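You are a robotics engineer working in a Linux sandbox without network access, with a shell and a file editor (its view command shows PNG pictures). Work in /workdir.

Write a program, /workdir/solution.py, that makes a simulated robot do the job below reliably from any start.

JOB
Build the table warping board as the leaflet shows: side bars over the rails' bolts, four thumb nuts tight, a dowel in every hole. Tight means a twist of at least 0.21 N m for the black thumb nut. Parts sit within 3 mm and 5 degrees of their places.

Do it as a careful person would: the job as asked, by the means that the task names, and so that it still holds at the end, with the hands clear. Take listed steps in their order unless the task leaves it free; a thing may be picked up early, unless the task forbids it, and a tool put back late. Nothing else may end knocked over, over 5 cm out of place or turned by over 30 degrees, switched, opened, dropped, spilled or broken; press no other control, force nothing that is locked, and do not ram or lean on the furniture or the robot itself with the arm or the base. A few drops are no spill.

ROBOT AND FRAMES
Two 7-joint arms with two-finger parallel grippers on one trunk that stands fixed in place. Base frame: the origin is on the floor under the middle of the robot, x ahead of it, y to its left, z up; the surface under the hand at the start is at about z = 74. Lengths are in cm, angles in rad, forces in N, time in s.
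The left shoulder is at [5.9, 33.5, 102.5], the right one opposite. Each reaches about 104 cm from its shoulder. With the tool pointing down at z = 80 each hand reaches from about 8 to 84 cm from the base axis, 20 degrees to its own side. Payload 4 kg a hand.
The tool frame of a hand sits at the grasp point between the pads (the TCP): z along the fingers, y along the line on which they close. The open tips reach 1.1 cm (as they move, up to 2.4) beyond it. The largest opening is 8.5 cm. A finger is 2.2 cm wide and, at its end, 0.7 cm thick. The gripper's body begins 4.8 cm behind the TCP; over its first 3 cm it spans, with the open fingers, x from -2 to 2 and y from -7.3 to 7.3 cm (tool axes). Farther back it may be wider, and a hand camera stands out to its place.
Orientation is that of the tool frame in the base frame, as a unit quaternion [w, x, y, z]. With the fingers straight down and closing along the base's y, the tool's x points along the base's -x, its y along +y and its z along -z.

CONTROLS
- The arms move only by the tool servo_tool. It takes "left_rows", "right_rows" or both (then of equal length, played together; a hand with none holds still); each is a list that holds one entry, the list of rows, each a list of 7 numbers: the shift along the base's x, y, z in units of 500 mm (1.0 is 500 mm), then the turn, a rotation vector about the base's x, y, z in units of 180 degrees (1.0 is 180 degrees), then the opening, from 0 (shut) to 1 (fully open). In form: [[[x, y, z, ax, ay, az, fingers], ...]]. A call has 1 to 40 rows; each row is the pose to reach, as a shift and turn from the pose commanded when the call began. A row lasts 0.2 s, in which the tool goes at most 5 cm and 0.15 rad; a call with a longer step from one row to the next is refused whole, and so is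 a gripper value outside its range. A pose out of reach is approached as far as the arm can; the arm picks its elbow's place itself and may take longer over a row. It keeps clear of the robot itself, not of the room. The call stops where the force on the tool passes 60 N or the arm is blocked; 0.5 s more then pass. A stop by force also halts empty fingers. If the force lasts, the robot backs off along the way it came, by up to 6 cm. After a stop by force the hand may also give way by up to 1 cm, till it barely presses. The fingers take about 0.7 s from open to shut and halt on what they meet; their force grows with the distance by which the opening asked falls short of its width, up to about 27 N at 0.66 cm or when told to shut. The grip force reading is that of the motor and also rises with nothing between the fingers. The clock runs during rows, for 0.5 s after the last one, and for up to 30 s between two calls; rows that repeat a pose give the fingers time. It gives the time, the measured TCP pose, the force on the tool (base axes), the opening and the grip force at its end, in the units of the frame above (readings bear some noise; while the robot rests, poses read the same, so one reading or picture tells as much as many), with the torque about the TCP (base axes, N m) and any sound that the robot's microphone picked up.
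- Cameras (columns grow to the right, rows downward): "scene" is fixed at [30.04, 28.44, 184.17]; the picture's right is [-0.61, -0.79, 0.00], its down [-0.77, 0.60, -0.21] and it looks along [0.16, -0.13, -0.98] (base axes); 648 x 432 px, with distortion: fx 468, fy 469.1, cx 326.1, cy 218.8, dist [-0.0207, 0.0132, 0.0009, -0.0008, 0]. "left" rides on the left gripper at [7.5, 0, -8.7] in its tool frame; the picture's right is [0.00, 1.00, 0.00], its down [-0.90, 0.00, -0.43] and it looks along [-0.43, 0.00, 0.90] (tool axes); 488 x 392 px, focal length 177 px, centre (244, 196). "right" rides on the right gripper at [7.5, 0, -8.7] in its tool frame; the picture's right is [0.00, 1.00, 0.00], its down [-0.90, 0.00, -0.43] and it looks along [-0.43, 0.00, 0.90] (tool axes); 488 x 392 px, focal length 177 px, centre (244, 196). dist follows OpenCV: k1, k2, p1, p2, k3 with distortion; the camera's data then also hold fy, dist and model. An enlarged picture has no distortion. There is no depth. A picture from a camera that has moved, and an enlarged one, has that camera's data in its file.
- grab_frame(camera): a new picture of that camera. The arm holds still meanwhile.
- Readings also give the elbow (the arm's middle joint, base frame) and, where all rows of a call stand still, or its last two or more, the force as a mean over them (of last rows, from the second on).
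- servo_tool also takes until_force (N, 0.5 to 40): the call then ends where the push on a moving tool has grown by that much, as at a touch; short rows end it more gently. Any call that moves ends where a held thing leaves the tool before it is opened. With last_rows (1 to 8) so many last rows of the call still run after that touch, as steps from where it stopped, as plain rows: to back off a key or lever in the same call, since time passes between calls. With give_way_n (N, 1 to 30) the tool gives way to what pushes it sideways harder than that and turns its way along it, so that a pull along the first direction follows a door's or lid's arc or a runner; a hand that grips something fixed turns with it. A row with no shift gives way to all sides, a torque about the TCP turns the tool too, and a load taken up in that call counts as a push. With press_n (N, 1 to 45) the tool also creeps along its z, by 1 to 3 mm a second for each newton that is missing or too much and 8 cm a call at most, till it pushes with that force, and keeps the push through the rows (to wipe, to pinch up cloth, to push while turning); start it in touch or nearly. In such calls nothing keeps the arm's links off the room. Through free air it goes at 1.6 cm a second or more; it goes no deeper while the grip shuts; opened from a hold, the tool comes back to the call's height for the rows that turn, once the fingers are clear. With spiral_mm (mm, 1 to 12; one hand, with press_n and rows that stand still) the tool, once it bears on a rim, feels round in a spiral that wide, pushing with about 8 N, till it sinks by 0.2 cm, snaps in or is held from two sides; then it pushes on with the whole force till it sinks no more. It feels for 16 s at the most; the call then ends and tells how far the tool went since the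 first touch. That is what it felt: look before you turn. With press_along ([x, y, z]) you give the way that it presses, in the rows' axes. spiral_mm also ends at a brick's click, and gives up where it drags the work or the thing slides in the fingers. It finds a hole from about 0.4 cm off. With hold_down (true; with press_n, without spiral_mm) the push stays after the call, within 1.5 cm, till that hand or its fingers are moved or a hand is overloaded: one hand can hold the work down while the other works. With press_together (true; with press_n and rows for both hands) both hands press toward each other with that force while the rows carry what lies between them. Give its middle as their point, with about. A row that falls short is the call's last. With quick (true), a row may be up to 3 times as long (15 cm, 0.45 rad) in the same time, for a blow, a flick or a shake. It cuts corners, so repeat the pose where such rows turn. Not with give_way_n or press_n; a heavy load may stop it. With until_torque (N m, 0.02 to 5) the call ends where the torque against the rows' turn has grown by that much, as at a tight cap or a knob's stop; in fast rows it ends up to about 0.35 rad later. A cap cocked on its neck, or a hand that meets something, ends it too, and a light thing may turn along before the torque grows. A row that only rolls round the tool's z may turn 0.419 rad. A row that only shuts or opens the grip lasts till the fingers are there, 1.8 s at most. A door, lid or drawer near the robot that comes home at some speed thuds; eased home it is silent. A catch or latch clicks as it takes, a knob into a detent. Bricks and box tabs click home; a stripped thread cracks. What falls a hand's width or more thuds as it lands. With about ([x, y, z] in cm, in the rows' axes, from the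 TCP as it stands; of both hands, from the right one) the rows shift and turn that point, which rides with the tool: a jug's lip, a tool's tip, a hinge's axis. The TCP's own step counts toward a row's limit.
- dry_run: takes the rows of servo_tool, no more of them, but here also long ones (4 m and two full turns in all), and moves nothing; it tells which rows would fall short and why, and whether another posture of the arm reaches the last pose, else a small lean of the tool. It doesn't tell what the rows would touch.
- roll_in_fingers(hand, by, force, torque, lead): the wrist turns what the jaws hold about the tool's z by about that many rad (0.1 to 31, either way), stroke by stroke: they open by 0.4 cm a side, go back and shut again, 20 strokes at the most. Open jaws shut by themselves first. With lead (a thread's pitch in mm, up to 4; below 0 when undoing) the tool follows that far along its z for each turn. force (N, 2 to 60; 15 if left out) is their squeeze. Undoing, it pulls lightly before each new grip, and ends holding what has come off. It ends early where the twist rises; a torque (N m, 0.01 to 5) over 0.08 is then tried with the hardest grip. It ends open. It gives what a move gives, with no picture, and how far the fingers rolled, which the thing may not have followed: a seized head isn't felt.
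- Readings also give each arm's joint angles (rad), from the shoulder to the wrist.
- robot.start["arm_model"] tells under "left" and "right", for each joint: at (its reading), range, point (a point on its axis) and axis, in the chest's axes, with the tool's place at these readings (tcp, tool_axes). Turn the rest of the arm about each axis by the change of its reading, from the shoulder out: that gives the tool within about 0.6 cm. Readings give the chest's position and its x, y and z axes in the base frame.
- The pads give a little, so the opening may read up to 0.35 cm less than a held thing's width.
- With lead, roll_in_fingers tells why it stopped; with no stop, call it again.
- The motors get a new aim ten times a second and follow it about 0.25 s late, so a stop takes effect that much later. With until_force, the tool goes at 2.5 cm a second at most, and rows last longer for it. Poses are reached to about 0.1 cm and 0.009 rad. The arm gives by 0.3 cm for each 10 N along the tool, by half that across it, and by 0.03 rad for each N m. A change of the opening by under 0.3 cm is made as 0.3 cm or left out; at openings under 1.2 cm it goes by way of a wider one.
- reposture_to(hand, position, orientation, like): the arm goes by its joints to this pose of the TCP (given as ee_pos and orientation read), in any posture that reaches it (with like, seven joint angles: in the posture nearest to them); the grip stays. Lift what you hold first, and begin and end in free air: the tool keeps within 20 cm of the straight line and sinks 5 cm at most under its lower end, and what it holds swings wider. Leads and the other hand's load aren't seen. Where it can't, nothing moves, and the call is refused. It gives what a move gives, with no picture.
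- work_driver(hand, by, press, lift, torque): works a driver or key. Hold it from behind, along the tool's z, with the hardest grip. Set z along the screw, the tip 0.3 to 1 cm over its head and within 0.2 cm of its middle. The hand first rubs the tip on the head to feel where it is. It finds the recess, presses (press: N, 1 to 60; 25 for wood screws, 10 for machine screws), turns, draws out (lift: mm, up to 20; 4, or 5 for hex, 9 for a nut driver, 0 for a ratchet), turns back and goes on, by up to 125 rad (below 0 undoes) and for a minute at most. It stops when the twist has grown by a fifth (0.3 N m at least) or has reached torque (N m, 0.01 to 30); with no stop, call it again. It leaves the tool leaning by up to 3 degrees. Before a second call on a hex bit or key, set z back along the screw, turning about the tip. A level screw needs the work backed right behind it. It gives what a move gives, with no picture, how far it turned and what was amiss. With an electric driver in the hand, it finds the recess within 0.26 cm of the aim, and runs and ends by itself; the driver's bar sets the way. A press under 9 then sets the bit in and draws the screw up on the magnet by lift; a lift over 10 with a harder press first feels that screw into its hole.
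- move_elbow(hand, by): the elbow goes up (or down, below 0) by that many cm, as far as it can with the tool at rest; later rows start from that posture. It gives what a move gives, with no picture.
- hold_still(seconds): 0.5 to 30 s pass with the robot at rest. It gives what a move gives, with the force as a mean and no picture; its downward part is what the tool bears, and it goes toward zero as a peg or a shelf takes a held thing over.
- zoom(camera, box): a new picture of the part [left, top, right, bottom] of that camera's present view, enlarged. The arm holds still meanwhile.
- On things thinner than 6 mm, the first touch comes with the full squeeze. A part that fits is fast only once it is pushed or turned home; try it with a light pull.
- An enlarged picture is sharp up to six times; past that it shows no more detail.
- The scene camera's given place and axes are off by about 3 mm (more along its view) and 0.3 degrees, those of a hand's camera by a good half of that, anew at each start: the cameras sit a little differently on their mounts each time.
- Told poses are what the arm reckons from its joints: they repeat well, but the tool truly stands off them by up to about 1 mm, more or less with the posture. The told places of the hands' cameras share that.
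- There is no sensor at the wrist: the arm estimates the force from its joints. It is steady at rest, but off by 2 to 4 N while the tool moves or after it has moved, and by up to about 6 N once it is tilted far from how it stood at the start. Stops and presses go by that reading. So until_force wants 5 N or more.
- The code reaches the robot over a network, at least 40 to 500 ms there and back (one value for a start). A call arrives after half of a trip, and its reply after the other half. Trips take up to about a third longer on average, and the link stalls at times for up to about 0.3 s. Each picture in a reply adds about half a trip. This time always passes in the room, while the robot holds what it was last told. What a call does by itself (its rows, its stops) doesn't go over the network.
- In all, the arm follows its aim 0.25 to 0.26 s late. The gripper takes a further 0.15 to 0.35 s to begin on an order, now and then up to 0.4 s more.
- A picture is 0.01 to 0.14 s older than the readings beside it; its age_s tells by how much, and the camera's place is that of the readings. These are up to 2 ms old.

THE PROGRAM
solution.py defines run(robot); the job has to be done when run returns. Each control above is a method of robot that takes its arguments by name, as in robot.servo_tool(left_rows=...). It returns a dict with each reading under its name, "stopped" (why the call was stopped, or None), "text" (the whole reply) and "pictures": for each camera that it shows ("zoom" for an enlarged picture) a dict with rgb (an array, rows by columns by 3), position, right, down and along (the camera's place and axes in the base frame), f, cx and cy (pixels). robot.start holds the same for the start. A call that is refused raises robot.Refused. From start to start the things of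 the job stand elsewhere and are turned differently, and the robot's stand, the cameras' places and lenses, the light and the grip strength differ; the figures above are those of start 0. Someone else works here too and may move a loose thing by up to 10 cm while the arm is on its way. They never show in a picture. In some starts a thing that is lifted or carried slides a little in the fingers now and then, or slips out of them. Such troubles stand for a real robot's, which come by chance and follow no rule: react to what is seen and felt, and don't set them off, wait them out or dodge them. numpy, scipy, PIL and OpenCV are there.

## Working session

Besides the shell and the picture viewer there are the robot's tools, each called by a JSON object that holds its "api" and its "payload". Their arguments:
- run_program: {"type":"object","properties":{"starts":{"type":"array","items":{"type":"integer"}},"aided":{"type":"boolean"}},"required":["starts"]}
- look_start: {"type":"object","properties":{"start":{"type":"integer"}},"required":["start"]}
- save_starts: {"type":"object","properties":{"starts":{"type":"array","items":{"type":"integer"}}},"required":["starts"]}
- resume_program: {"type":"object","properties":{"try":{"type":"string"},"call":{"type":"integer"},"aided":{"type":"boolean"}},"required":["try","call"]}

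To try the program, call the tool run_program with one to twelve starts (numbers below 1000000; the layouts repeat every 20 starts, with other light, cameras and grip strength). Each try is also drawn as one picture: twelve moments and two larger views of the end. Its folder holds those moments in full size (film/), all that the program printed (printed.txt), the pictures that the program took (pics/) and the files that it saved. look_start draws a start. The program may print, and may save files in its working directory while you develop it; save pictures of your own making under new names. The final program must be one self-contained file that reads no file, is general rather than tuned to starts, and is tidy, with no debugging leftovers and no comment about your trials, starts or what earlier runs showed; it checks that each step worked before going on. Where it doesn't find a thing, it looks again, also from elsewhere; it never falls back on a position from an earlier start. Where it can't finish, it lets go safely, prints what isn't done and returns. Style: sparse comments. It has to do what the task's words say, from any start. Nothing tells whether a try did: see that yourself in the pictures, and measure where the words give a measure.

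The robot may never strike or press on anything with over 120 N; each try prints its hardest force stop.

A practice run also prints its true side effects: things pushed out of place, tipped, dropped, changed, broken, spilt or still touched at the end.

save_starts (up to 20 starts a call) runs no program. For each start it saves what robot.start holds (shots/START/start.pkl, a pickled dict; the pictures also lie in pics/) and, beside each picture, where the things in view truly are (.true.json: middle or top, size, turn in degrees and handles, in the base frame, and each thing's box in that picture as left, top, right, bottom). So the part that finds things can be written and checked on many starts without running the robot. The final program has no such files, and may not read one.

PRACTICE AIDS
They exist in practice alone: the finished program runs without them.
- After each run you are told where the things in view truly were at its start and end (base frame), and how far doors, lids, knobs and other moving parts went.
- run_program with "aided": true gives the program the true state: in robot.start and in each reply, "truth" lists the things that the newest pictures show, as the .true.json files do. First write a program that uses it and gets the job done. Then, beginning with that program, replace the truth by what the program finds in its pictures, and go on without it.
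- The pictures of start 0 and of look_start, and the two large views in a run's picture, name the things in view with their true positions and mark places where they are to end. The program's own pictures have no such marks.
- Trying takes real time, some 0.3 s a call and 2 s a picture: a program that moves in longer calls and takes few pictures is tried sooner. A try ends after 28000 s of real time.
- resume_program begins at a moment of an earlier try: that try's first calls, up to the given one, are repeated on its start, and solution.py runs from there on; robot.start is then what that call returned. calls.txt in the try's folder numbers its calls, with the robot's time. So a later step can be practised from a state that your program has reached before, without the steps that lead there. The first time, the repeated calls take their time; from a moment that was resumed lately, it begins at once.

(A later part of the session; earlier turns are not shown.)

View /workdir/tmp/sheet0.png

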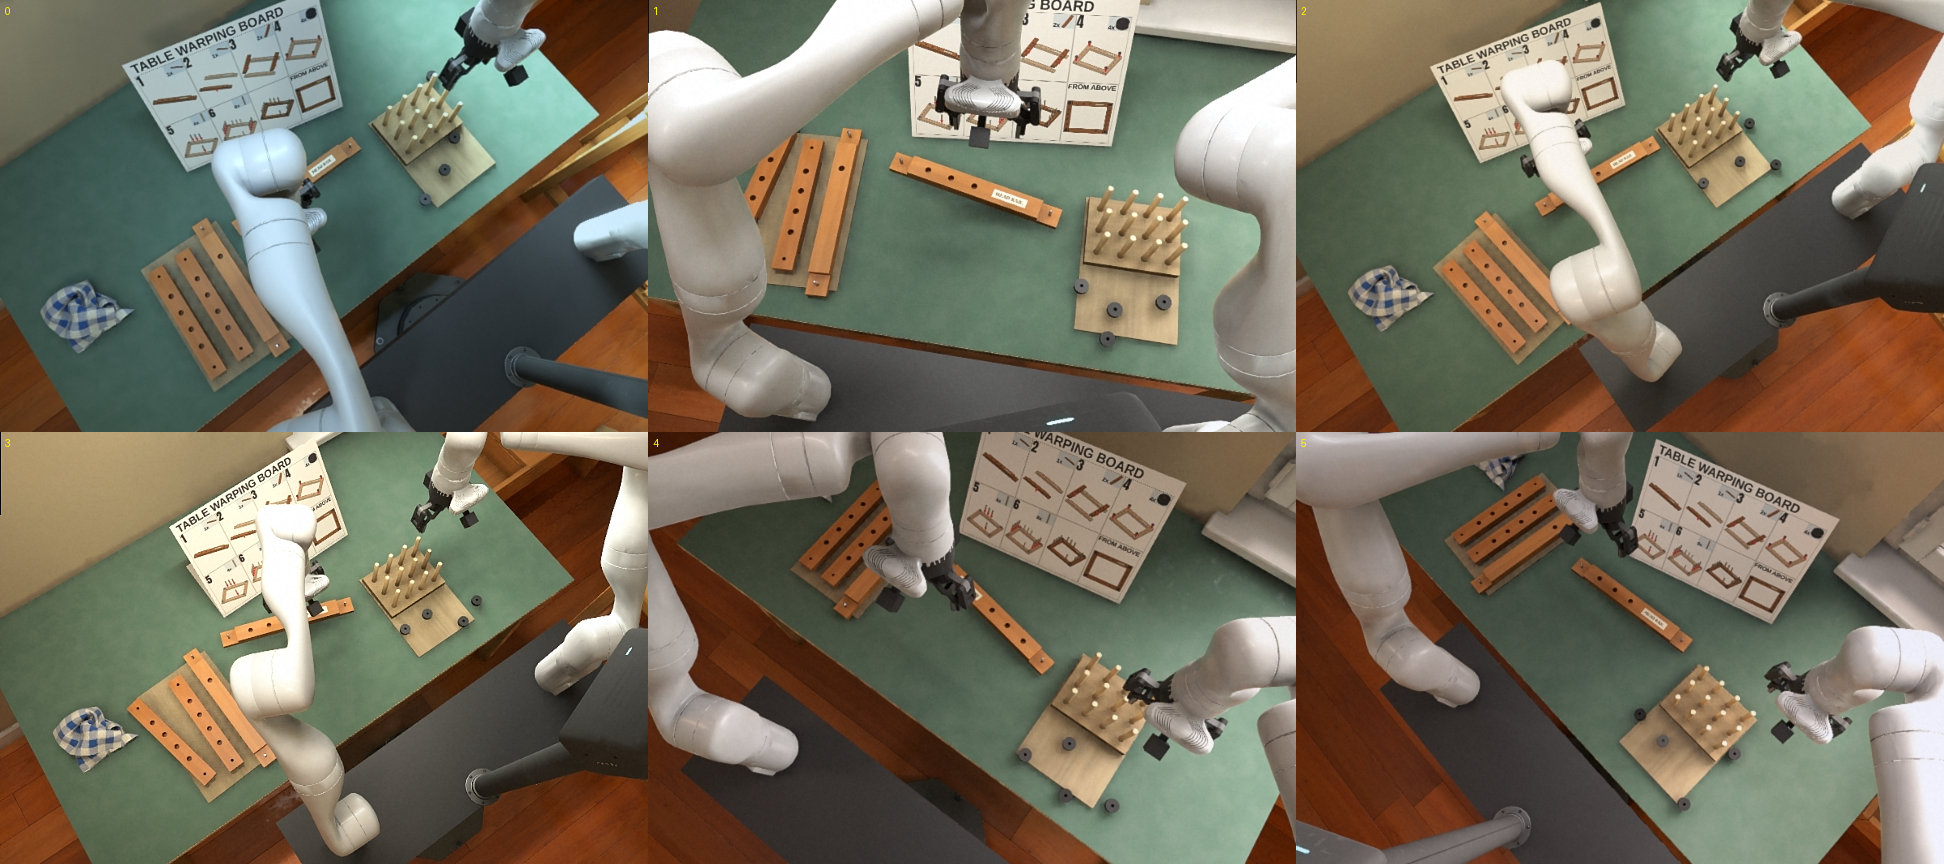

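View /workdir/tmp/sheet6.png

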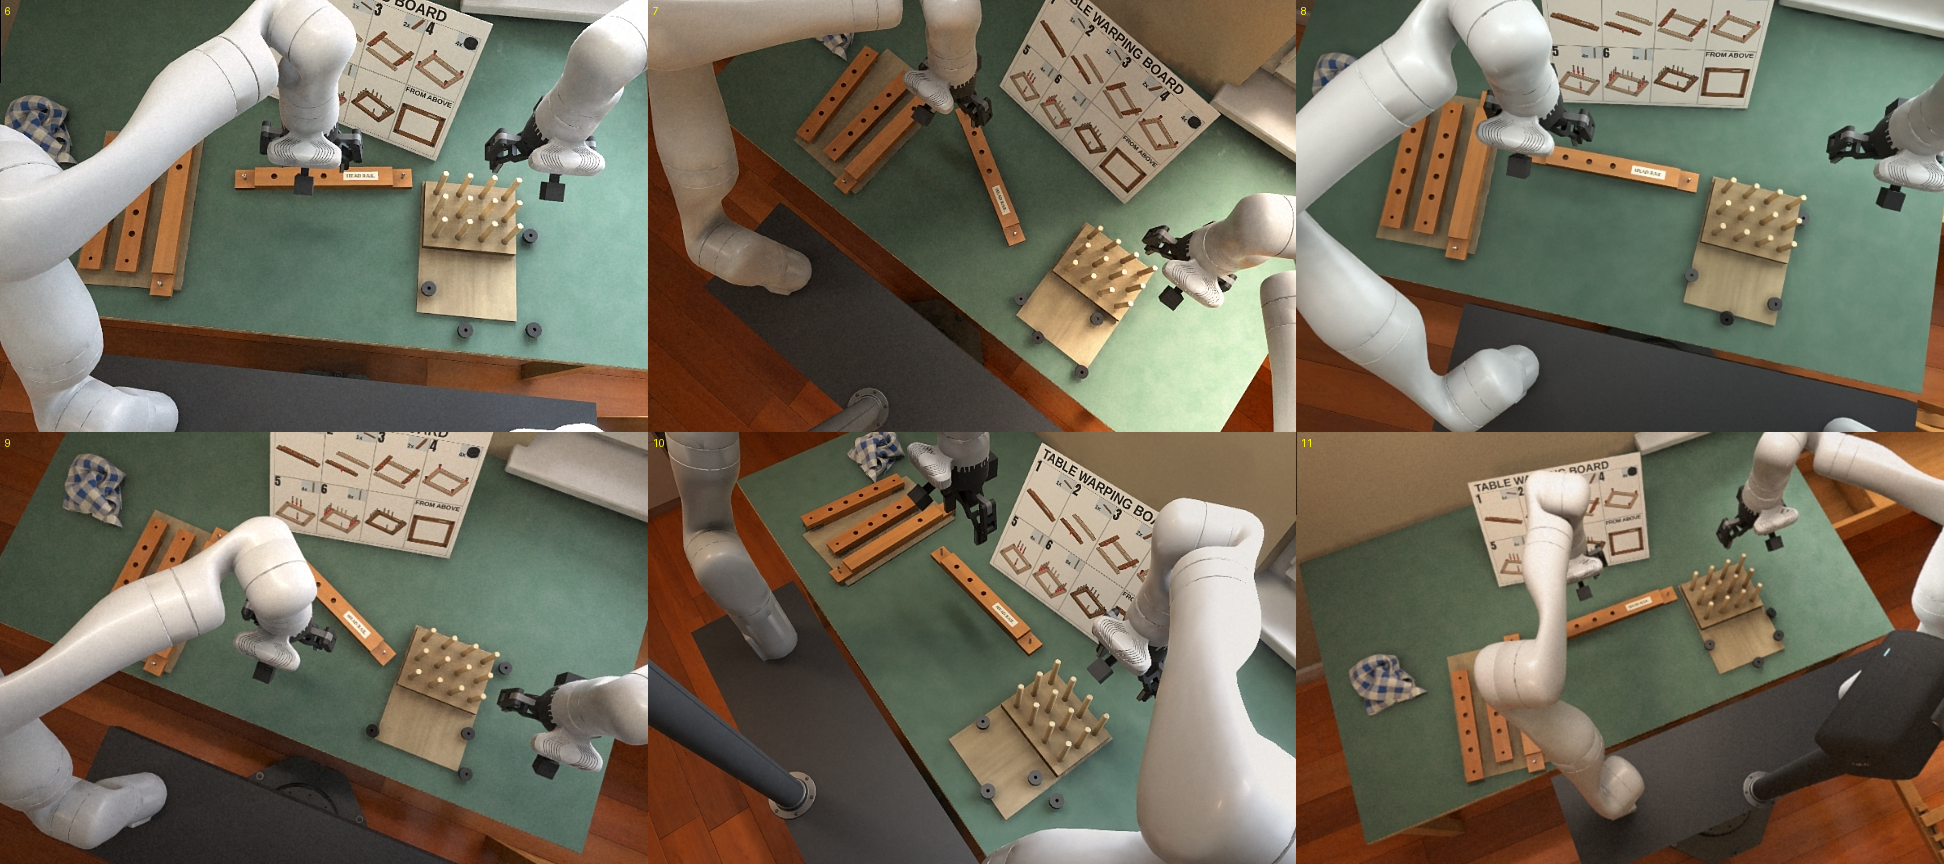

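View /workdir/tmp/sheet12.png

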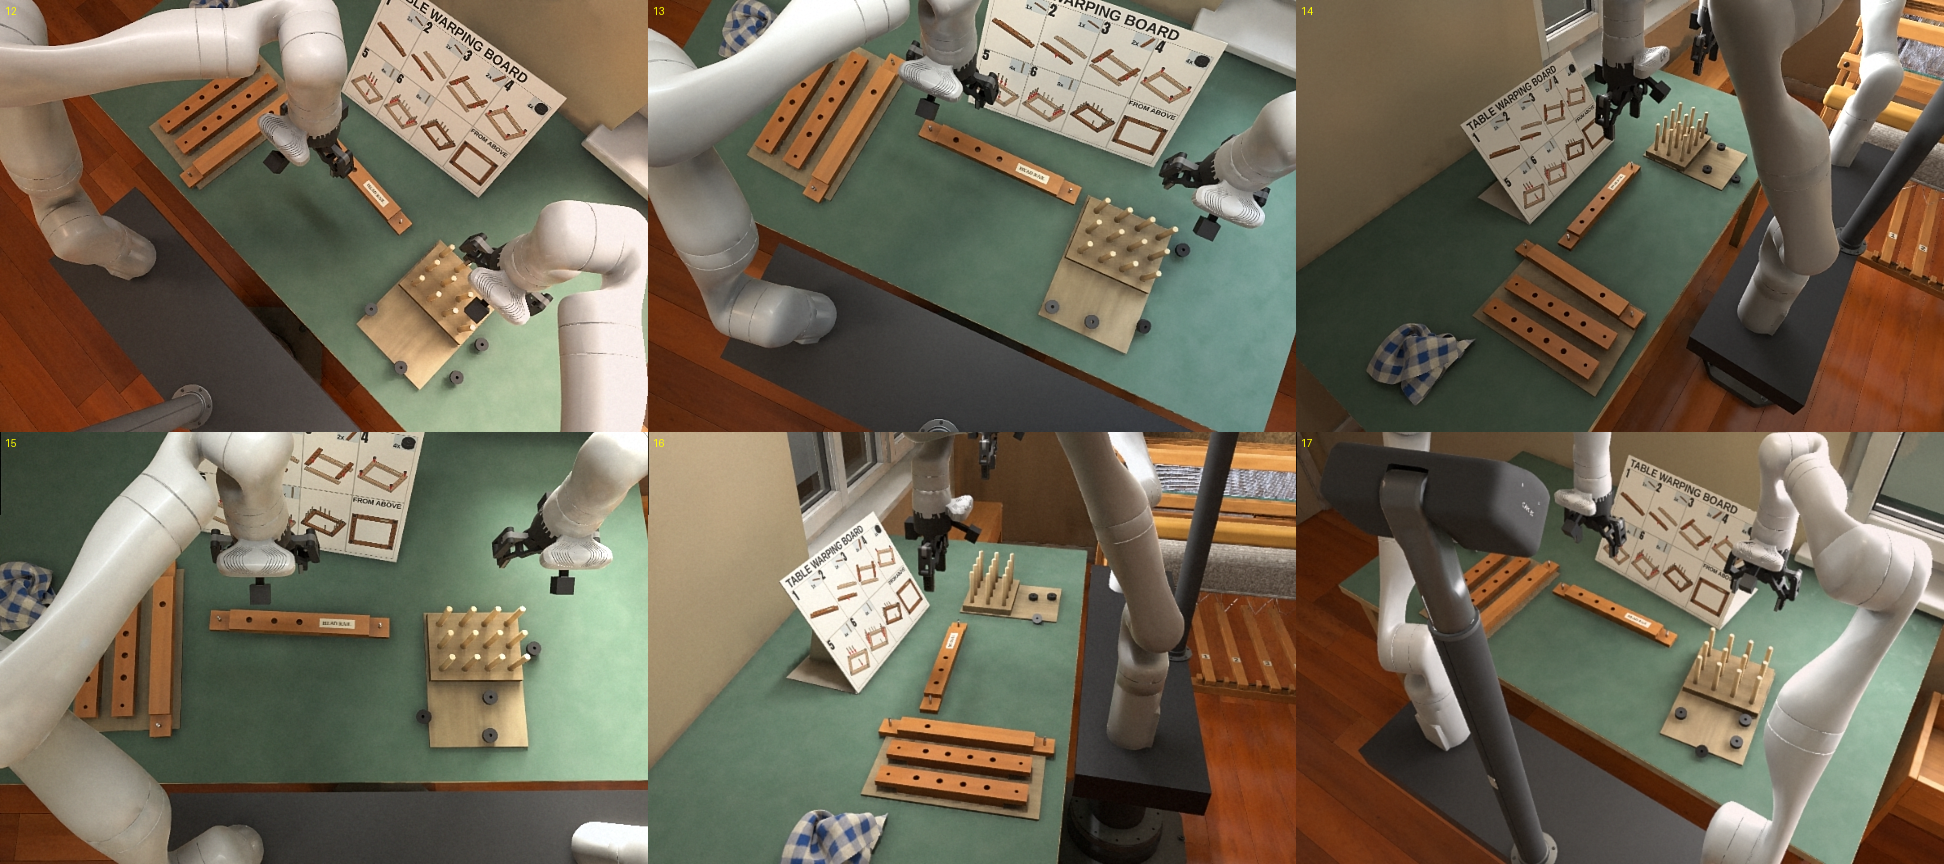

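```bash
cd /workdir; cat > solution.py <<'E'
import numpy as np, pickle
from PIL import Image
from scipy.spatial.transform import Rotation as R

def run(robot):
    r = robot.servo_tool(left_rows=[[[0,0.4*k/8,0.1*k/8,0,0,0,1] for k in range(1,9)]])
    print(r['text']); print({k:v for k,v in r.items() if k not in('text','pictures')}); print(list(r['pictures']))
    r = robot.grab_frame(camera='scene')
    print(r['text'])
    for i,b in enumerate([[310,0,590,180],[320,0,450,90],[430,0,570,110],[315,60,445,150],[410,70,550,170]]):
        r = robot.zoom(camera='scene', box=b)
        print(r['text'])
        p=r['pictures']['zoom']
        print({k:(v if k!='rgb' else v.shape) for k,v in p.items()})
        Image.fromarray(p['rgb']).save(f'leaf{i}.png')
E
```

```text
(no output)
```

{"api": "run_program", "payload": {"starts": [13], "aided": true}}

```text
start 13: the program ran to its end; ended at 4 s after 7 calls; force stops 0; side effects: none; picture: runs/003_start13/film.png
truly, at the start (base frame, cm): head rail middle [50.5, 11.8, 75.7], turned -91.0 degrees; foot rail middle [45.0, 42.8, 76.3], turned -4.0 degrees; side bar middle [45.6, 49.8, 75.8], turned -94.0 degrees; side bar middle [46.1, 56.7, 75.8], turned -94.0 degrees; birch dowel middle [39.5, -10.7, 80.3], turned -90.0 degrees; birch dowel middle [39.5, -15.2, 80.3], turned -90.0 degrees; birch dowel middle [39.5, -19.7, 80.3], turned -90.0 degrees; birch dowel middle [39.5, -24.2, 80.3], turned -90.0 degrees; birch dowel middle [44.0, -10.7, 80.3], turned -90.0 degrees; birch dowel middle [44.0, -15.2, 80.3], turned -90.0 degrees; birch dowel middle [44.0, -19.7, 80.3], turned -90.0 degrees; birch dowel middle [44.0, -24.2, 80.3], turned -90.0 degrees; birch dowel middle [48.5, -10.7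, 80.3], turned -90.0 degrees; birch dowel middle [48.5, -15.2, 80.3], turned -90.0 degrees; birch dowel middle [48.5, -19.7, 80.3], turned -90.0 degrees; birch dowel middle [48.5, -24.2, 80.3], turned -90.0 degrees
truly, at the end (base frame, cm): head rail middle [50.5, 11.8, 75.7], turned -91.0 degrees; foot rail middle [45.0, 42.8, 76.3], turned -4.0 degrees; side bar middle [45.6, 49.8, 75.8], turned -94.0 degrees; side bar middle [46.1, 56.7, 75.8], turned -94.0 degrees; birch dowel middle [39.5, -10.7, 80.3], turned -90.0 degrees; birch dowel middle [39.5, -15.2, 80.3], turned -90.0 degrees; birch dowel middle [39.5, -19.7, 80.3], turned -90.0 degrees; birch dowel middle [39.5, -24.2, 80.3], turned -90.0 degrees; birch dowel middle [44.0, -10.7, 80.3], turned -90.0 degrees; birch dowel middle [44.0, -15.2, 80.3], turned -90.0 degrees; birch dowel middle [44.0, -19.7, 80.3], turned -90.0 degrees; birch dowel middle [44.0, -24.2, 80.3], turned -90.0 degrees; birch dowel middle [48.5, -10.7, 80.3], turned -90.0 degrees; birch dowel middle [48.5, -15.2, 80.3], turned -90.0 degrees; birch dowel middle [48.5, -19.7, 80.3], turned -90.0 degrees; birch dowel middle [48.5, -24.2, 80.3], turned -90.0 degrees
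 'foot_top_z': [74.8, 85.8]}, {'name': 'birch dowel', 'centre': [44.0, -15.2, 80.3], 'size': [1.2, 1.2, 11.0], 'yaw': -90.0, 'tilt': 0, 'foot_top_z': [74.8, 85.8]}, {'name': 'birch dowel', 'centre': [44.0, -19.7, 80.3], 'size': [1.2, 1.2, 11.0], 'yaw': -90.0, 'tilt': 0, 'foot_top_z': [74.8, 85.8]}, {'name': 'birch dowel', 'centre': [44.0, -24.2, 80.3], 'size': [1.2, 1.2, 11.0], 'yaw': -90.0, 'tilt': 0, 'foot_top_z': [74.8, 85.8]}, {'name': 'birch dowel', 'centre': [48.5, -10.7, 80.3], 'size': [1.2, 1.2, 11.0], 'yaw': -90.0, 'tilt': 0, 'foot_top_z': [74.8, 85.8]}, {'name': 'birch dowel', 'centre': [48.5, -15.2, 80.3], 'size': [1.2, 1.2, 11.0], 'yaw': -90.0, 'tilt': 0, 'foot_top_z': [74.8, 85.8]}, {'name': 'birch dowel', 'centre': [48.5, -19.7, 80.3], 'size': [1.2, 1.2, 11.0], 'yaw': -90.0, 'tilt': 0, 'foot_top_z': [74.8, 85.8]}, {'name': 'birch dowel', 'centre': [48.5, -24.2, 80.3], 'size': [1.2, 1.2, 11.0], 'yaw': -90.0, 'tilt': 0, 'foot_top_z': [74.8, 85.8]}]}
[]
taken
2.30 times; it has an f, cx and cy of its own
{'position': array([ 16.92,   2.37, 184.23]), 'right': array([ 0.4114, -0.9115,  0.    ]), 'down': array([-0.894 , -0.4035, -0.1949]), 'along': array([ 0.1777,  0.0802, -0.9808]), 'f': 1242.1, 'cx': 37.0, 'cy': 511.6, 'age_s': 0.137, 'rgb': (436, 648, 3)}
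4.81 times; it has an f, cx and cy of its own
{'position': array([ 16.92,   2.37, 184.23]), 'right': array([ 0.4114, -0.9115,  0.    ]), 'down': array([-0.894 , -0.4035, -0.1949]), 'along': array([ 0.1777,  0.0802, -0.9808]), 'f': 2600.2, 'cx': 39.0, 'cy': 1054.7, 'age_s': 0.114, 'rgb': (436, 648, 3)}
3.92 times; it has an f, cx and cy of its own
{'position': array([ 16.92,   2.37, 184.23]), 'right': array([ 0.4114, -0.9115,  0.    ]), 'down': array([-0.894 , -0.4035, -0.1949]), 'along': array([ 0.1777,  0.0802, -0.9808]), 'f': 2121.6, 'cx': -362.4, 'cy': 862.8, 'age_s': 0.135, 'rgb': (436, 648, 3)}
4.83 times; it has an f, cx and cy of its own
{'position': array([ 16.92,   2.37, 184.23]), 'right': array([ 0.4114, -0.9115,  0.    ]), 'down': array([-0.894 , -0.4035, -0.1949]), 'along': array([ 0.1777,  0.0802, -0.9808]), 'f': 2612.0, 'cx': 62.5, 'cy': 767.6, 'age_s': 0.122, 'rgb': (436, 648, 3)}
4.33 times; it has an f, cx and cy of its own
{'position': array([ 16.92,   2.37, 184.23]), 'right': array([ 0.4114, -0.9115,  0.    ]), 'down': array([-0.894 , -0.4035, -0.1949]), 'along': array([ 0.1777,  0.0802, -0.9808]), 'f': 2344.2, 'cx': -346.0, 'cy': 647.4, 'age_s': 0.109, 'rgb': (436, 648, 3)}
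```

```bash
cd /workdir; ls -R runs/003_start13; cut -c1-900 runs/003_start13/printed.txt | head -40; cat runs/003_start13/calls.txt | cut -c1-300; python3 -c "
from PIL import Image
W=Image.new('RGB',(648*2,436*2))
import glob
for i in range(1,5):
    W.paste(Image.open(glob.glob(f'runs/003_start13/**/leaf{i}.png',recursive=True)[0]),(648*((i-1)%2),436*((i-1)//2)))
W.save('tmp/leaf.png')"
```

```text
runs/003_start13:
calls.txt
film
film.png
leaf0.png
leaf1.png
leaf2.png
leaf3.png
leaf4.png
pics
printed.txt
solution.py

runs/003_start13/film:
00_0s.png
01_0s.png
02_0s.png
03_2s.png
04_2s.png
05_2s.png
06_2s.png
07_2s.png
08_2s.png
09_4s.png
10_4s.png
11_4s.png

runs/003_start13/pics:
000_left.json
000_left.png
000_right.json
000_right.png
000_scene.json
000_scene.png
002_scene.json
002_scene.png
003_zoom.json
003_zoom.png
004_zoom.json
004_zoom.png
005_zoom.json
005_zoom.png
006_zoom.json
006_zoom.png
007_zoom.json
007_zoom.png
clock: 2.2
left_ee_pos: [50.06, 41.03, 107.38]
left_orientation: [0.001, 0.0, 1.0, -0.002]
left_ft_force: [0.7, -0.8, -0.4]
left_moment: [0.17, -0.01, -0.12]
left_gripper_width: 8.53
left_grasp_force: 0.1
left_joint angles: [-0.675, 0.428, -0.773, 1.349, 0.291, 1.478, 3.063]
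left_elbow: [18.82, 44.2, 141.01]
right_ee_pos: [50.2, -20.94, 102.03]
right_orientation: [0.001, 0.0, 1.0, 0.001]
right_ft_force: [0.2, 0.6, -0.1]
right_moment: [-0.09, 0.04, 0.0]
right_gripper_width: 8.53
right_grasp_force: 0.0
right_joint angles: [-0.34, 0.567, -1.018, 1.449, 0.483, 1.389, 2.452]
right_elbow: [26.6, -41.19, 138.2]
left joints allow a turn about the tool's z of: [0.524, -6.283]
chest position: [0.01, -0.01, 102.47]
chest axes: [[1.0, 0.0, 0.0], [0.0, 1.0, 0.0], [0.0, 0.0, 1.0]]
{'stopped': None, 'clock': 2.2, 'left_ee_pos': [50.06, 41.03, 107.38], 'left_orientation': [0.001, 0.0, 1.0, -0.002], 'left_ft_force': [0.7, -0.8, -0.4], 'left_moment': [0.17, -0.01, -0.12], 'left_gripper_width': 8.53, 'left_grasp_force': 0.1, 'left_joint angles': [-0.675, 0.428, -0.773, 1.349, 0.291, 1.478, 3.063], 'left_elbow': [18.82, 44.2, 141.01], 'right_ee_pos': [50.2, -20.94, 102.03], 'right_orientation': [0.001, 0.0, 1.0, 0.001], 'right_ft_force': [0.2, 0.6, -0.1], 'right_moment': [-0.09, 0.04, 0.0], 'right_gripper_width': 8.53, 'right_grasp_force': 0.0, 'right_joint angles': [-0.34, 0.567, -1.018, 1.449, 0.483, 1.389, 2.452], 'right_elbow': [26.6, -41.19, 138.2], "left joints allow a turn about the tool's z of": [0.524, -6.283], 'chest position': [0.01, -0.01, 102.47], 'chest axes': [[1.0, 0.0, 0.0], [0.0, 1.0, 0.0], [0.0, 0.0, 1.0]], 'truth': [{'name': 'head rail', 'centre': [5
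[]
taken
2.30 times; it has an f, cx and cy of its own
{'position': array([ 16.92,   2.37, 184.23]), 'right': array([ 0.4114, -0.9115,  0.    ]), 'down': array([-0.894 , -0.4035, -0.1949]), 'along': array([ 0.1777,  0.0802, -0.9808]), 'f': 1242.1, 'cx': 37.0, 'cy': 511.6, 'age_s': 0.137, 'rgb': (436, 648, 3)}
4.81 times; it has an f, cx and cy of its own
{'position': array([ 16.92,   2.37, 184.23]), 'right': array([ 0.4114, -0.9115,  0.    ]), 'down': array([-0.894 , -0.4035, -0.1949]), 'along': array([ 0.1777,  0.0802, -0.9808]), 'f': 2600.2, 'cx': 39.0, 'cy': 1054.7, 'age_s': 0.114, 'rgb': (436, 648, 3)}
3.92 times; it has an f, cx and cy of its own
{'position': array([ 16.92,   2.37, 184.23]), 'right': array([ 0.4114, -0.9115,  0.    ]), 'down': array([-0.894 , -0.4035, -0.1949]), 'along': array([ 0.1777,  0.0802, -0.9808]), 'f': 2121.6, 'cx': -362.4, 'cy': 862.8, 'age_s': 0.135, 'rgb': (436, 648, 3)}
4.83 times; it has an f, cx and cy of its own
{'position': array([ 16.92,   2.37, 184.23]), 'right': array([ 0.4114, -0.9115,  0.    ]), 'down': array([-0.894 , -0.4035, -0.1949]), 'along': array([ 0.1777,  0.0802, -0.9808]), 'f': 2612.0, 'cx': 62.5, 'cy': 767.6, 'age_s': 0.122, 'rgb': (436, 648, 3)}
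4.33 times; it has an f, cx and cy of its own
{'position': array([ 16.92,   2.37, 184.23]), 'right': array([ 0.4114, -0.9115,  0.    ]), 'down': array([-0.894 , -0.4035, -0.1949]), 'along': array([ 0.1777,  0.0802, -0.9808]), 'f': 2344.2, 'cx': -346.0, 'cy': 647.4, 'age_s': 0.109, 'rgb': (436, 648, 3)}
1 2.2 s servo_tool
2 2.3 s grab_frame
3 2.4 s zoom
4 2.8 s zoom
5 3.1 s zoom
6 3.4 s zoom
7 3.7 s zoom
```

View /workdir/tmp/leaf.png

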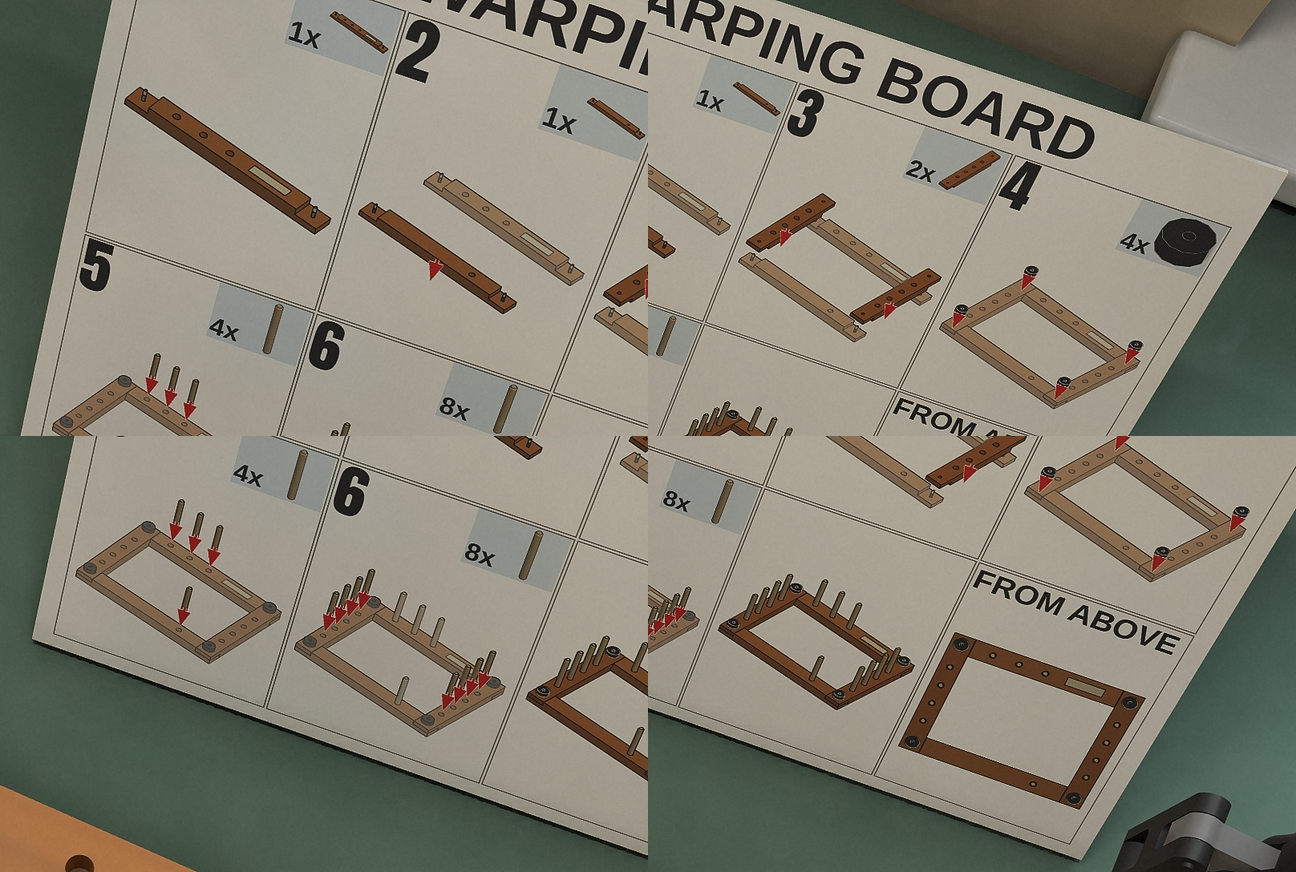

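View /workdir/runs/003_start13/film.png

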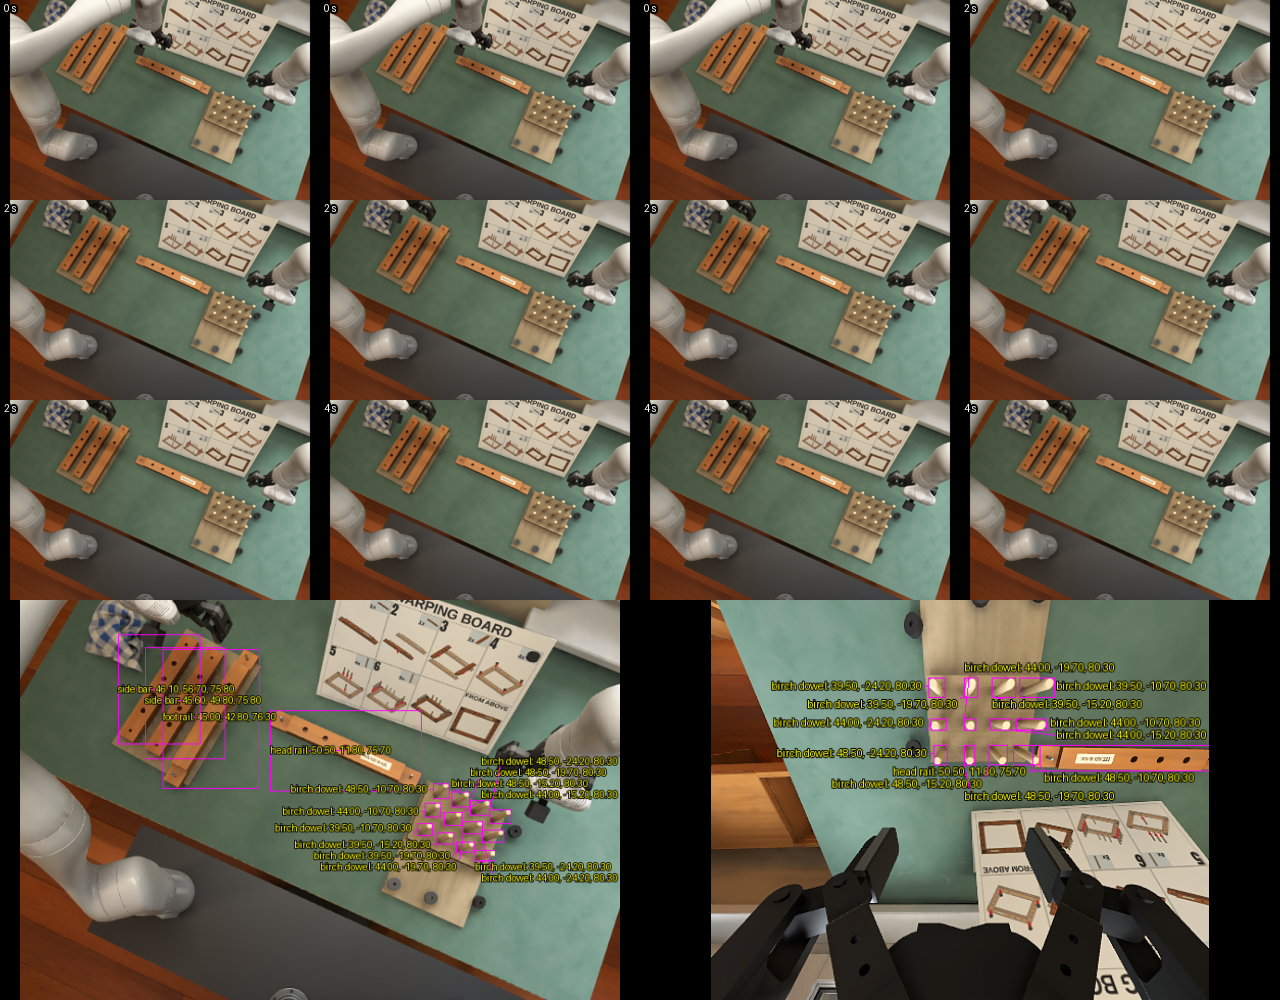

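```bash
cd /workdir; cat > lib0.py <<'E'
import numpy as np, pickle
from PIL import Image
from scipy.spatial.transform import Rotation as R

def quat(q): return R.from_quat([q[1],q[2],q[3],q[0]])
def down(yaw, pitch=0):
    return R.from_euler('z',yaw)*R.from_euler('y',np.pi+pitch)
class Arm:
    def __init__(s,robot,side):
        s.r=robot; s.side=side; st=robot.start
        s.p=np.array(st[side+'_ee_pos']); s.R=quat(st[side+'_orientation']); s.g=st[side+'_gripper_width']/8.5
        s.g=min(s.g,1)
    def go(s,p,Rt=None,g=None,step=4.0,hold=0,**kw):
        p=np.array(p,float); Rt=Rt or s.R; g=s.g if g is None else g
        d=p-s.p; rv=(Rt*s.R.inv()).as_rotvec()
        n=int(max(1,np.ceil(np.linalg.norm(d)/step),np.ceil(np.linalg.norm(rv)/0.14)))
        rows=[[*(d*k/n/50),*(rv*k/n/np.pi),g] for k in range(1,n+1)]
        rows+= [rows[-1]]*hold
        rows=[[float(x) for x in r] for r in rows]
        r=s.r.servo_tool(**{s.side+'_rows':[rows]},**kw)
        s.p=p; s.R=Rt; s.g=g
        if r['stopped']:
            s.p=np.array(r[s.side+'_ee_pos'])
        print(s.side,'->',p,r[s.side+'_ee_pos'],r[s.side+'_orientation'],r[s.side+'_ft_force'],r[s.side+'_gripper_width'],r['stopped'])
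        return r
def save(r,name):
    for k,p in r['pictures'].items():
        Image.fromarray(p['rgb']).save(name+'.png'); pickle.dump(p,open(name+'.pkl','wb'))
E
cat lib0.py > solution.py; cat >> solution.py <<'E'
def run(robot):
    L=Arm(robot,'left'); Rr=Arm(robot,'right')
    L.go([52,50,96])
    save(robot.zoom(camera='scene', box=[440,100,548,172]),'above')
    save(robot.grab_frame(camera='left'),'l0')
    save(robot.zoom(camera='left', box=[122,20,366,216]),'l0z')
    L.go([45,50,100],down(0,0.45))
    save(robot.grab_frame(camera='left'),'l1')
    # side view of bars and rail end
    L.go([29,40,82],down(0,-0.5))
    save(robot.grab_frame(camera='left'),'l2')
    save(robot.zoom(camera='left', box=[160,60,404,256]),'l2z')
    L.go([40,45,100],down(0,0))
    Rr.go([35,-17,100])
    Rr.go([32,-17,92])
    save(robot.grab_frame(camera='right'),'r0')
    save(robot.zoom(camera='right', box=[122,60,366,256]),'r0z')
    Rr.go([29,-17,82],down(0,-0.5))
    save(robot.grab_frame(camera='right'),'r1')
    save(robot.zoom(camera='right', box=[122,60,366,256]),'r1z')
E
```

```text
(no output)
```

{"api": "run_program", "payload": {"starts": [13], "aided": true}}

```text
start 13: the program ran to its end; ended at 16 s after 17 calls; force stops 0; side effects: none; picture: runs/004_start13/film.png
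truly, at the start (base frame, cm): head rail middle [50.5, 11.8, 75.7], turned -91.0 degrees; foot rail middle [45.0, 42.8, 76.3], turned -4.0 degrees; side bar middle [45.6, 49.8, 75.8], turned -94.0 degrees; side bar middle [46.1, 56.7, 75.8], turned -94.0 degrees; birch dowel middle [39.5, -10.7, 80.3], turned -90.0 degrees; birch dowel middle [39.5, -15.2, 80.3], turned -90.0 degrees; birch dowel middle [39.5, -19.7, 80.3], turned -90.0 degrees; birch dowel middle [39.5, -24.2, 80.3], turned -90.0 degrees; birch dowel middle [44.0, -10.7, 80.3], turned -90.0 degrees; birch dowel middle [44.0, -15.2, 80.3], turned -90.0 degrees; birch dowel middle [44.0, -19.7, 80.3], turned -90.0 degrees; birch dowel middle [44.0, -24.2, 80.3], turned -90.0 degrees; birch dowel middle [48.5, -10.7, 80.3], turned -90.0 degrees; birch dowel middle [48.5, -15.2, 80.3], turned -90.0 degrees; birch dowel middle [48.5, -19.7, 80.3], turned -90.0 degrees; birch dowel middle [48.5, -24.2, 80.3], turned -90.0 degrees
truly, at the end (base frame, cm): head rail middle [50.5, 11.8, 75.7], turned -91.0 degrees; foot rail middle [45.0, 42.8, 76.3], turned -4.0 degrees; side bar middle [45.6, 49.8, 75.8], turned -94.0 degrees; side bar middle [46.1, 56.7, 75.8], turned -94.0 degrees; birch dowel middle [39.5, -10.7, 80.3], turned -90.0 degrees; birch dowel middle [39.5, -15.2, 80.3], turned -90.0 degrees; birch dowel middle [39.5, -19.7, 80.3], turned -90.0 degrees; birch dowel middle [39.5, -24.2, 80.3], turned -90.0 degrees; birch dowel middle [44.0, -10.7, 80.3], turned -90.0 degrees; birch dowel middle [44.0, -15.2, 80.3], turned -90.0 degrees; birch dowel middle [44.0, -19.7, 80.3], turned -90.0 degrees; birch dowel middle [44.0, -24.2, 80.3], turned -90.0 degrees; birch dowel middle [48.5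, -10.7, 80.3], turned -90.0 degrees; birch dowel middle [48.5, -15.2, 80.3], turned -90.0 degrees; birch dowel middle [48.5, -19.7, 80.3], turned -90.0 degrees; birch dowel middle [48.5, -24.2, 80.3], turned -90.0 degrees
left -> [52. 50. 96.] [52.07, 50.03, 95.99] [0.001, -0.001, 1.0, -0.003] [0.9, -0.8, 0.0] 8.53 None
left -> [ 45.  50. 100.] [45.06, 49.93, 100.03] [-0.222, 0.002, 0.975, -0.001] [2.9, -0.3, -1.6] 8.53 None
left -> [29. 40. 82.] [32.41, 42.13, 85.85] [0.148, 0.002, 0.989, 0.0] [-0.1, 1.3, -0.3] 8.53 None
left -> [ 40.  45. 100.] [43.46, 47.12, 103.8] [-0.099, 0.002, 0.995, -0.001] [0.3, 0.2, -1.4] 8.53 None
right -> [ 35. -17. 100.] [34.94, -17.02, 99.96] [0.002, 0.0, 1.0, 0.0] [-2.1, 1.9, -1.5] 8.53 None
right -> [ 32. -17.  92.] [31.95, -17.03, 91.95] [0.001, -0.001, 1.0, 0.0] [-3.3, -1.1, -2.4] 8.53 None
right -> [ 29. -17.  82.] [29.86, -17.01, 85.03] [0.173, 0.002, 0.985, 0.0] [-2.2, -0.5, -2.6] 8.53 None
```

```bash
cd /workdir; cat > tmp/mont.py <<'E'
import sys
from PIL import Image
def mont(files,out,cols=2,scale=1):
    ims=[Image.open(f).convert('RGB') if isinstance(f,str) else Image.fromarray(f) for f in files]
    ims=[i.resize((int(i.width*scale),int(i.height*scale)),Image.LANCZOS) for i in ims]
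    w=max(i.width for i in ims);h=max(i.height for i in ims)
    W=Image.new('RGB',(w*cols,h*((len(ims)+cols-1)//cols)))
    for k,i in enumerate(ims): W.paste(i,(w*(k%cols),h*(k//cols)))
    W.save(out)
if __name__=='__main__':
    mont(sys.argv[4:],sys.argv[1],int(sys.argv[2]),float(sys.argv[3]))
E
cd runs/004_start13; python3 ../../tmp/mont.py ../../tmp/m.png 3 1.1 above.png l0.png l0z.png l1.png l2.png l2z.png r0.png r0z.png r1z.png
```

```text
(no output)
```

View /workdir/tmp/m.png

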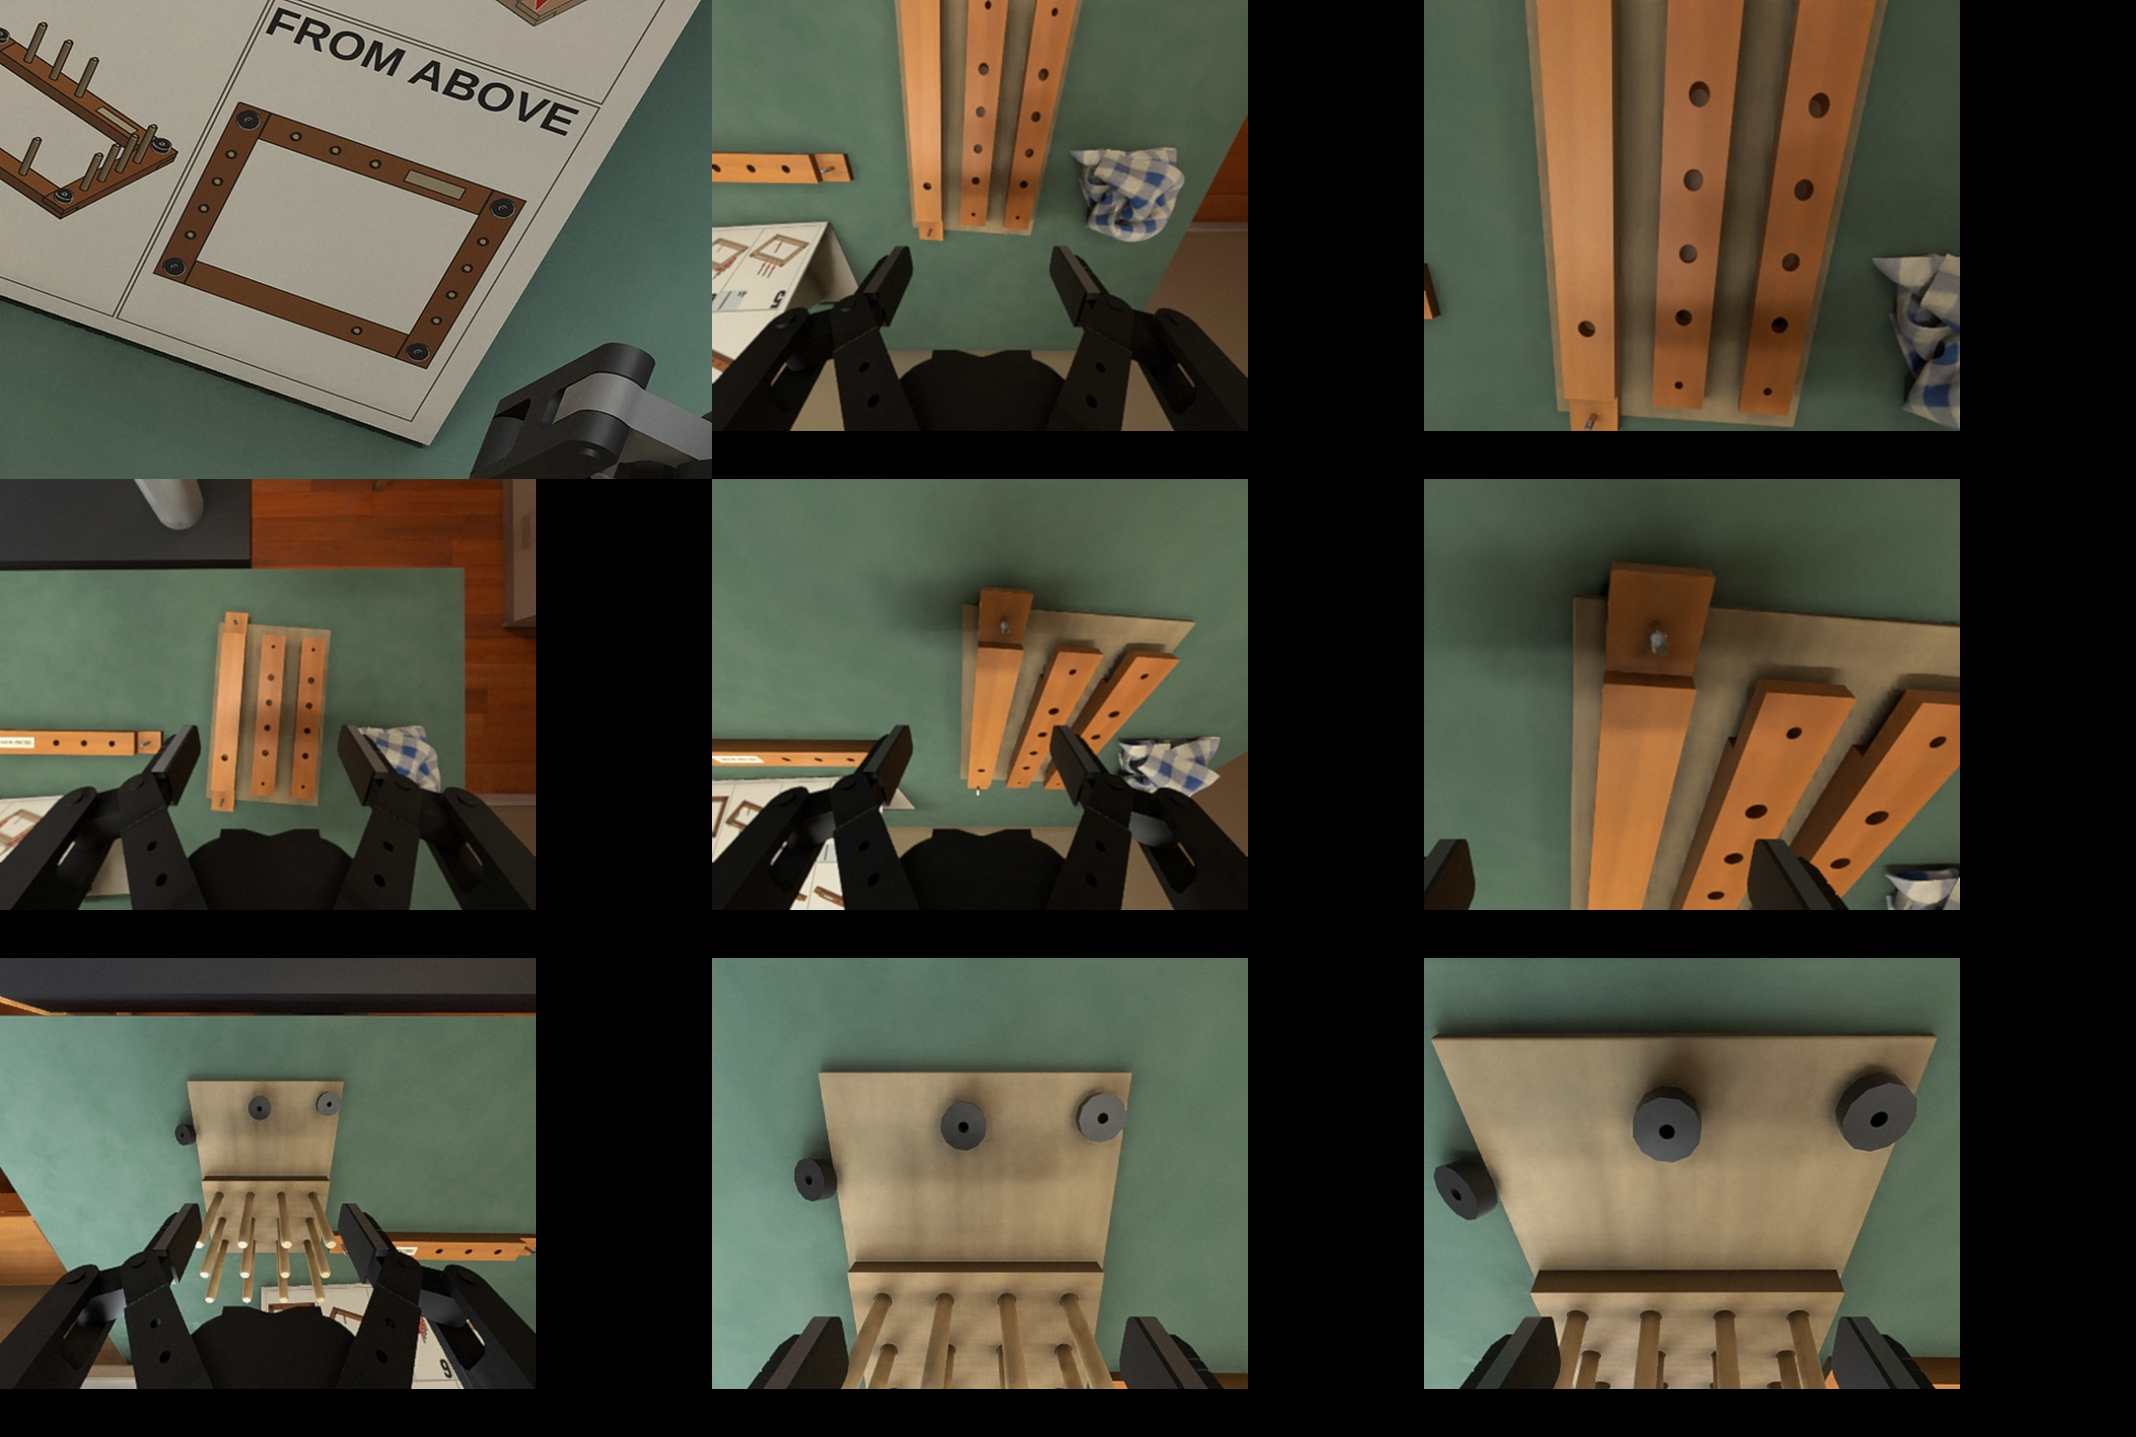

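```bash
cd /workdir; cat > tmp/rect.py <<'E'
import pickle,numpy as np,cv2
from PIL import Image
d='runs/004_start13/'
im=np.array(Image.open(d+'above.png'))
src=np.float32([[240,102],[526,201],[427,368],[153,273]])/1.1
dst=np.float32([[0,0],[36,0],[36,28],[0,28]])*25+50
H=cv2.getPerspectiveTransform(src,dst)
o=cv2.warpPerspective(im,H,(1000,800),flags=cv2.INTER_CUBIC)
for x in range(0,37,2): cv2.putText(o,str(x-18),(42+25*x,30),0,0.4,(255,0,0))
for y in range(0,29,2): cv2.putText(o,str(14-y),(10,55+25*y),0,0.4,(255,0,0))
def proj(p,P):
    d=P-p['position']; z=d@p['along']
    return np.stack([p['cx']+p['f']*(d@p['right'])/z,p['cy']+p['f']*(d@p['down'])/z],-1)
p=pickle.load(open(d+'l1.pkl','rb'))
c=np.array([45.6,49.8]);a=np.radians(-4)
u=np.array([np.cos(a),np.sin(a)]);v=np.array([-u[1],u[0]])
U,V=np.meshgrid((np.arange(1000)-500)/25,(400-np.arange(800))/25)
P=np.concatenate([c+U[...,None]*u+V[...,None]*v,np.full(U.shape+(1,),77.0)],-1)
q=proj(p,P).astype(np.float32)-0.5
o2=cv2.remap(p['rgb'],q[...,0],q[...,1],cv2.INTER_CUBIC)
for x in range(-18,19,2): cv2.putText(o2,str(x),(495+25*x,30),0,0.4,(255,255,0))
Image.fromarray(np.hstack([o,o2])).save('tmp/m.png')
E
python3 tmp/rect.py
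```

```text
(no output)
```

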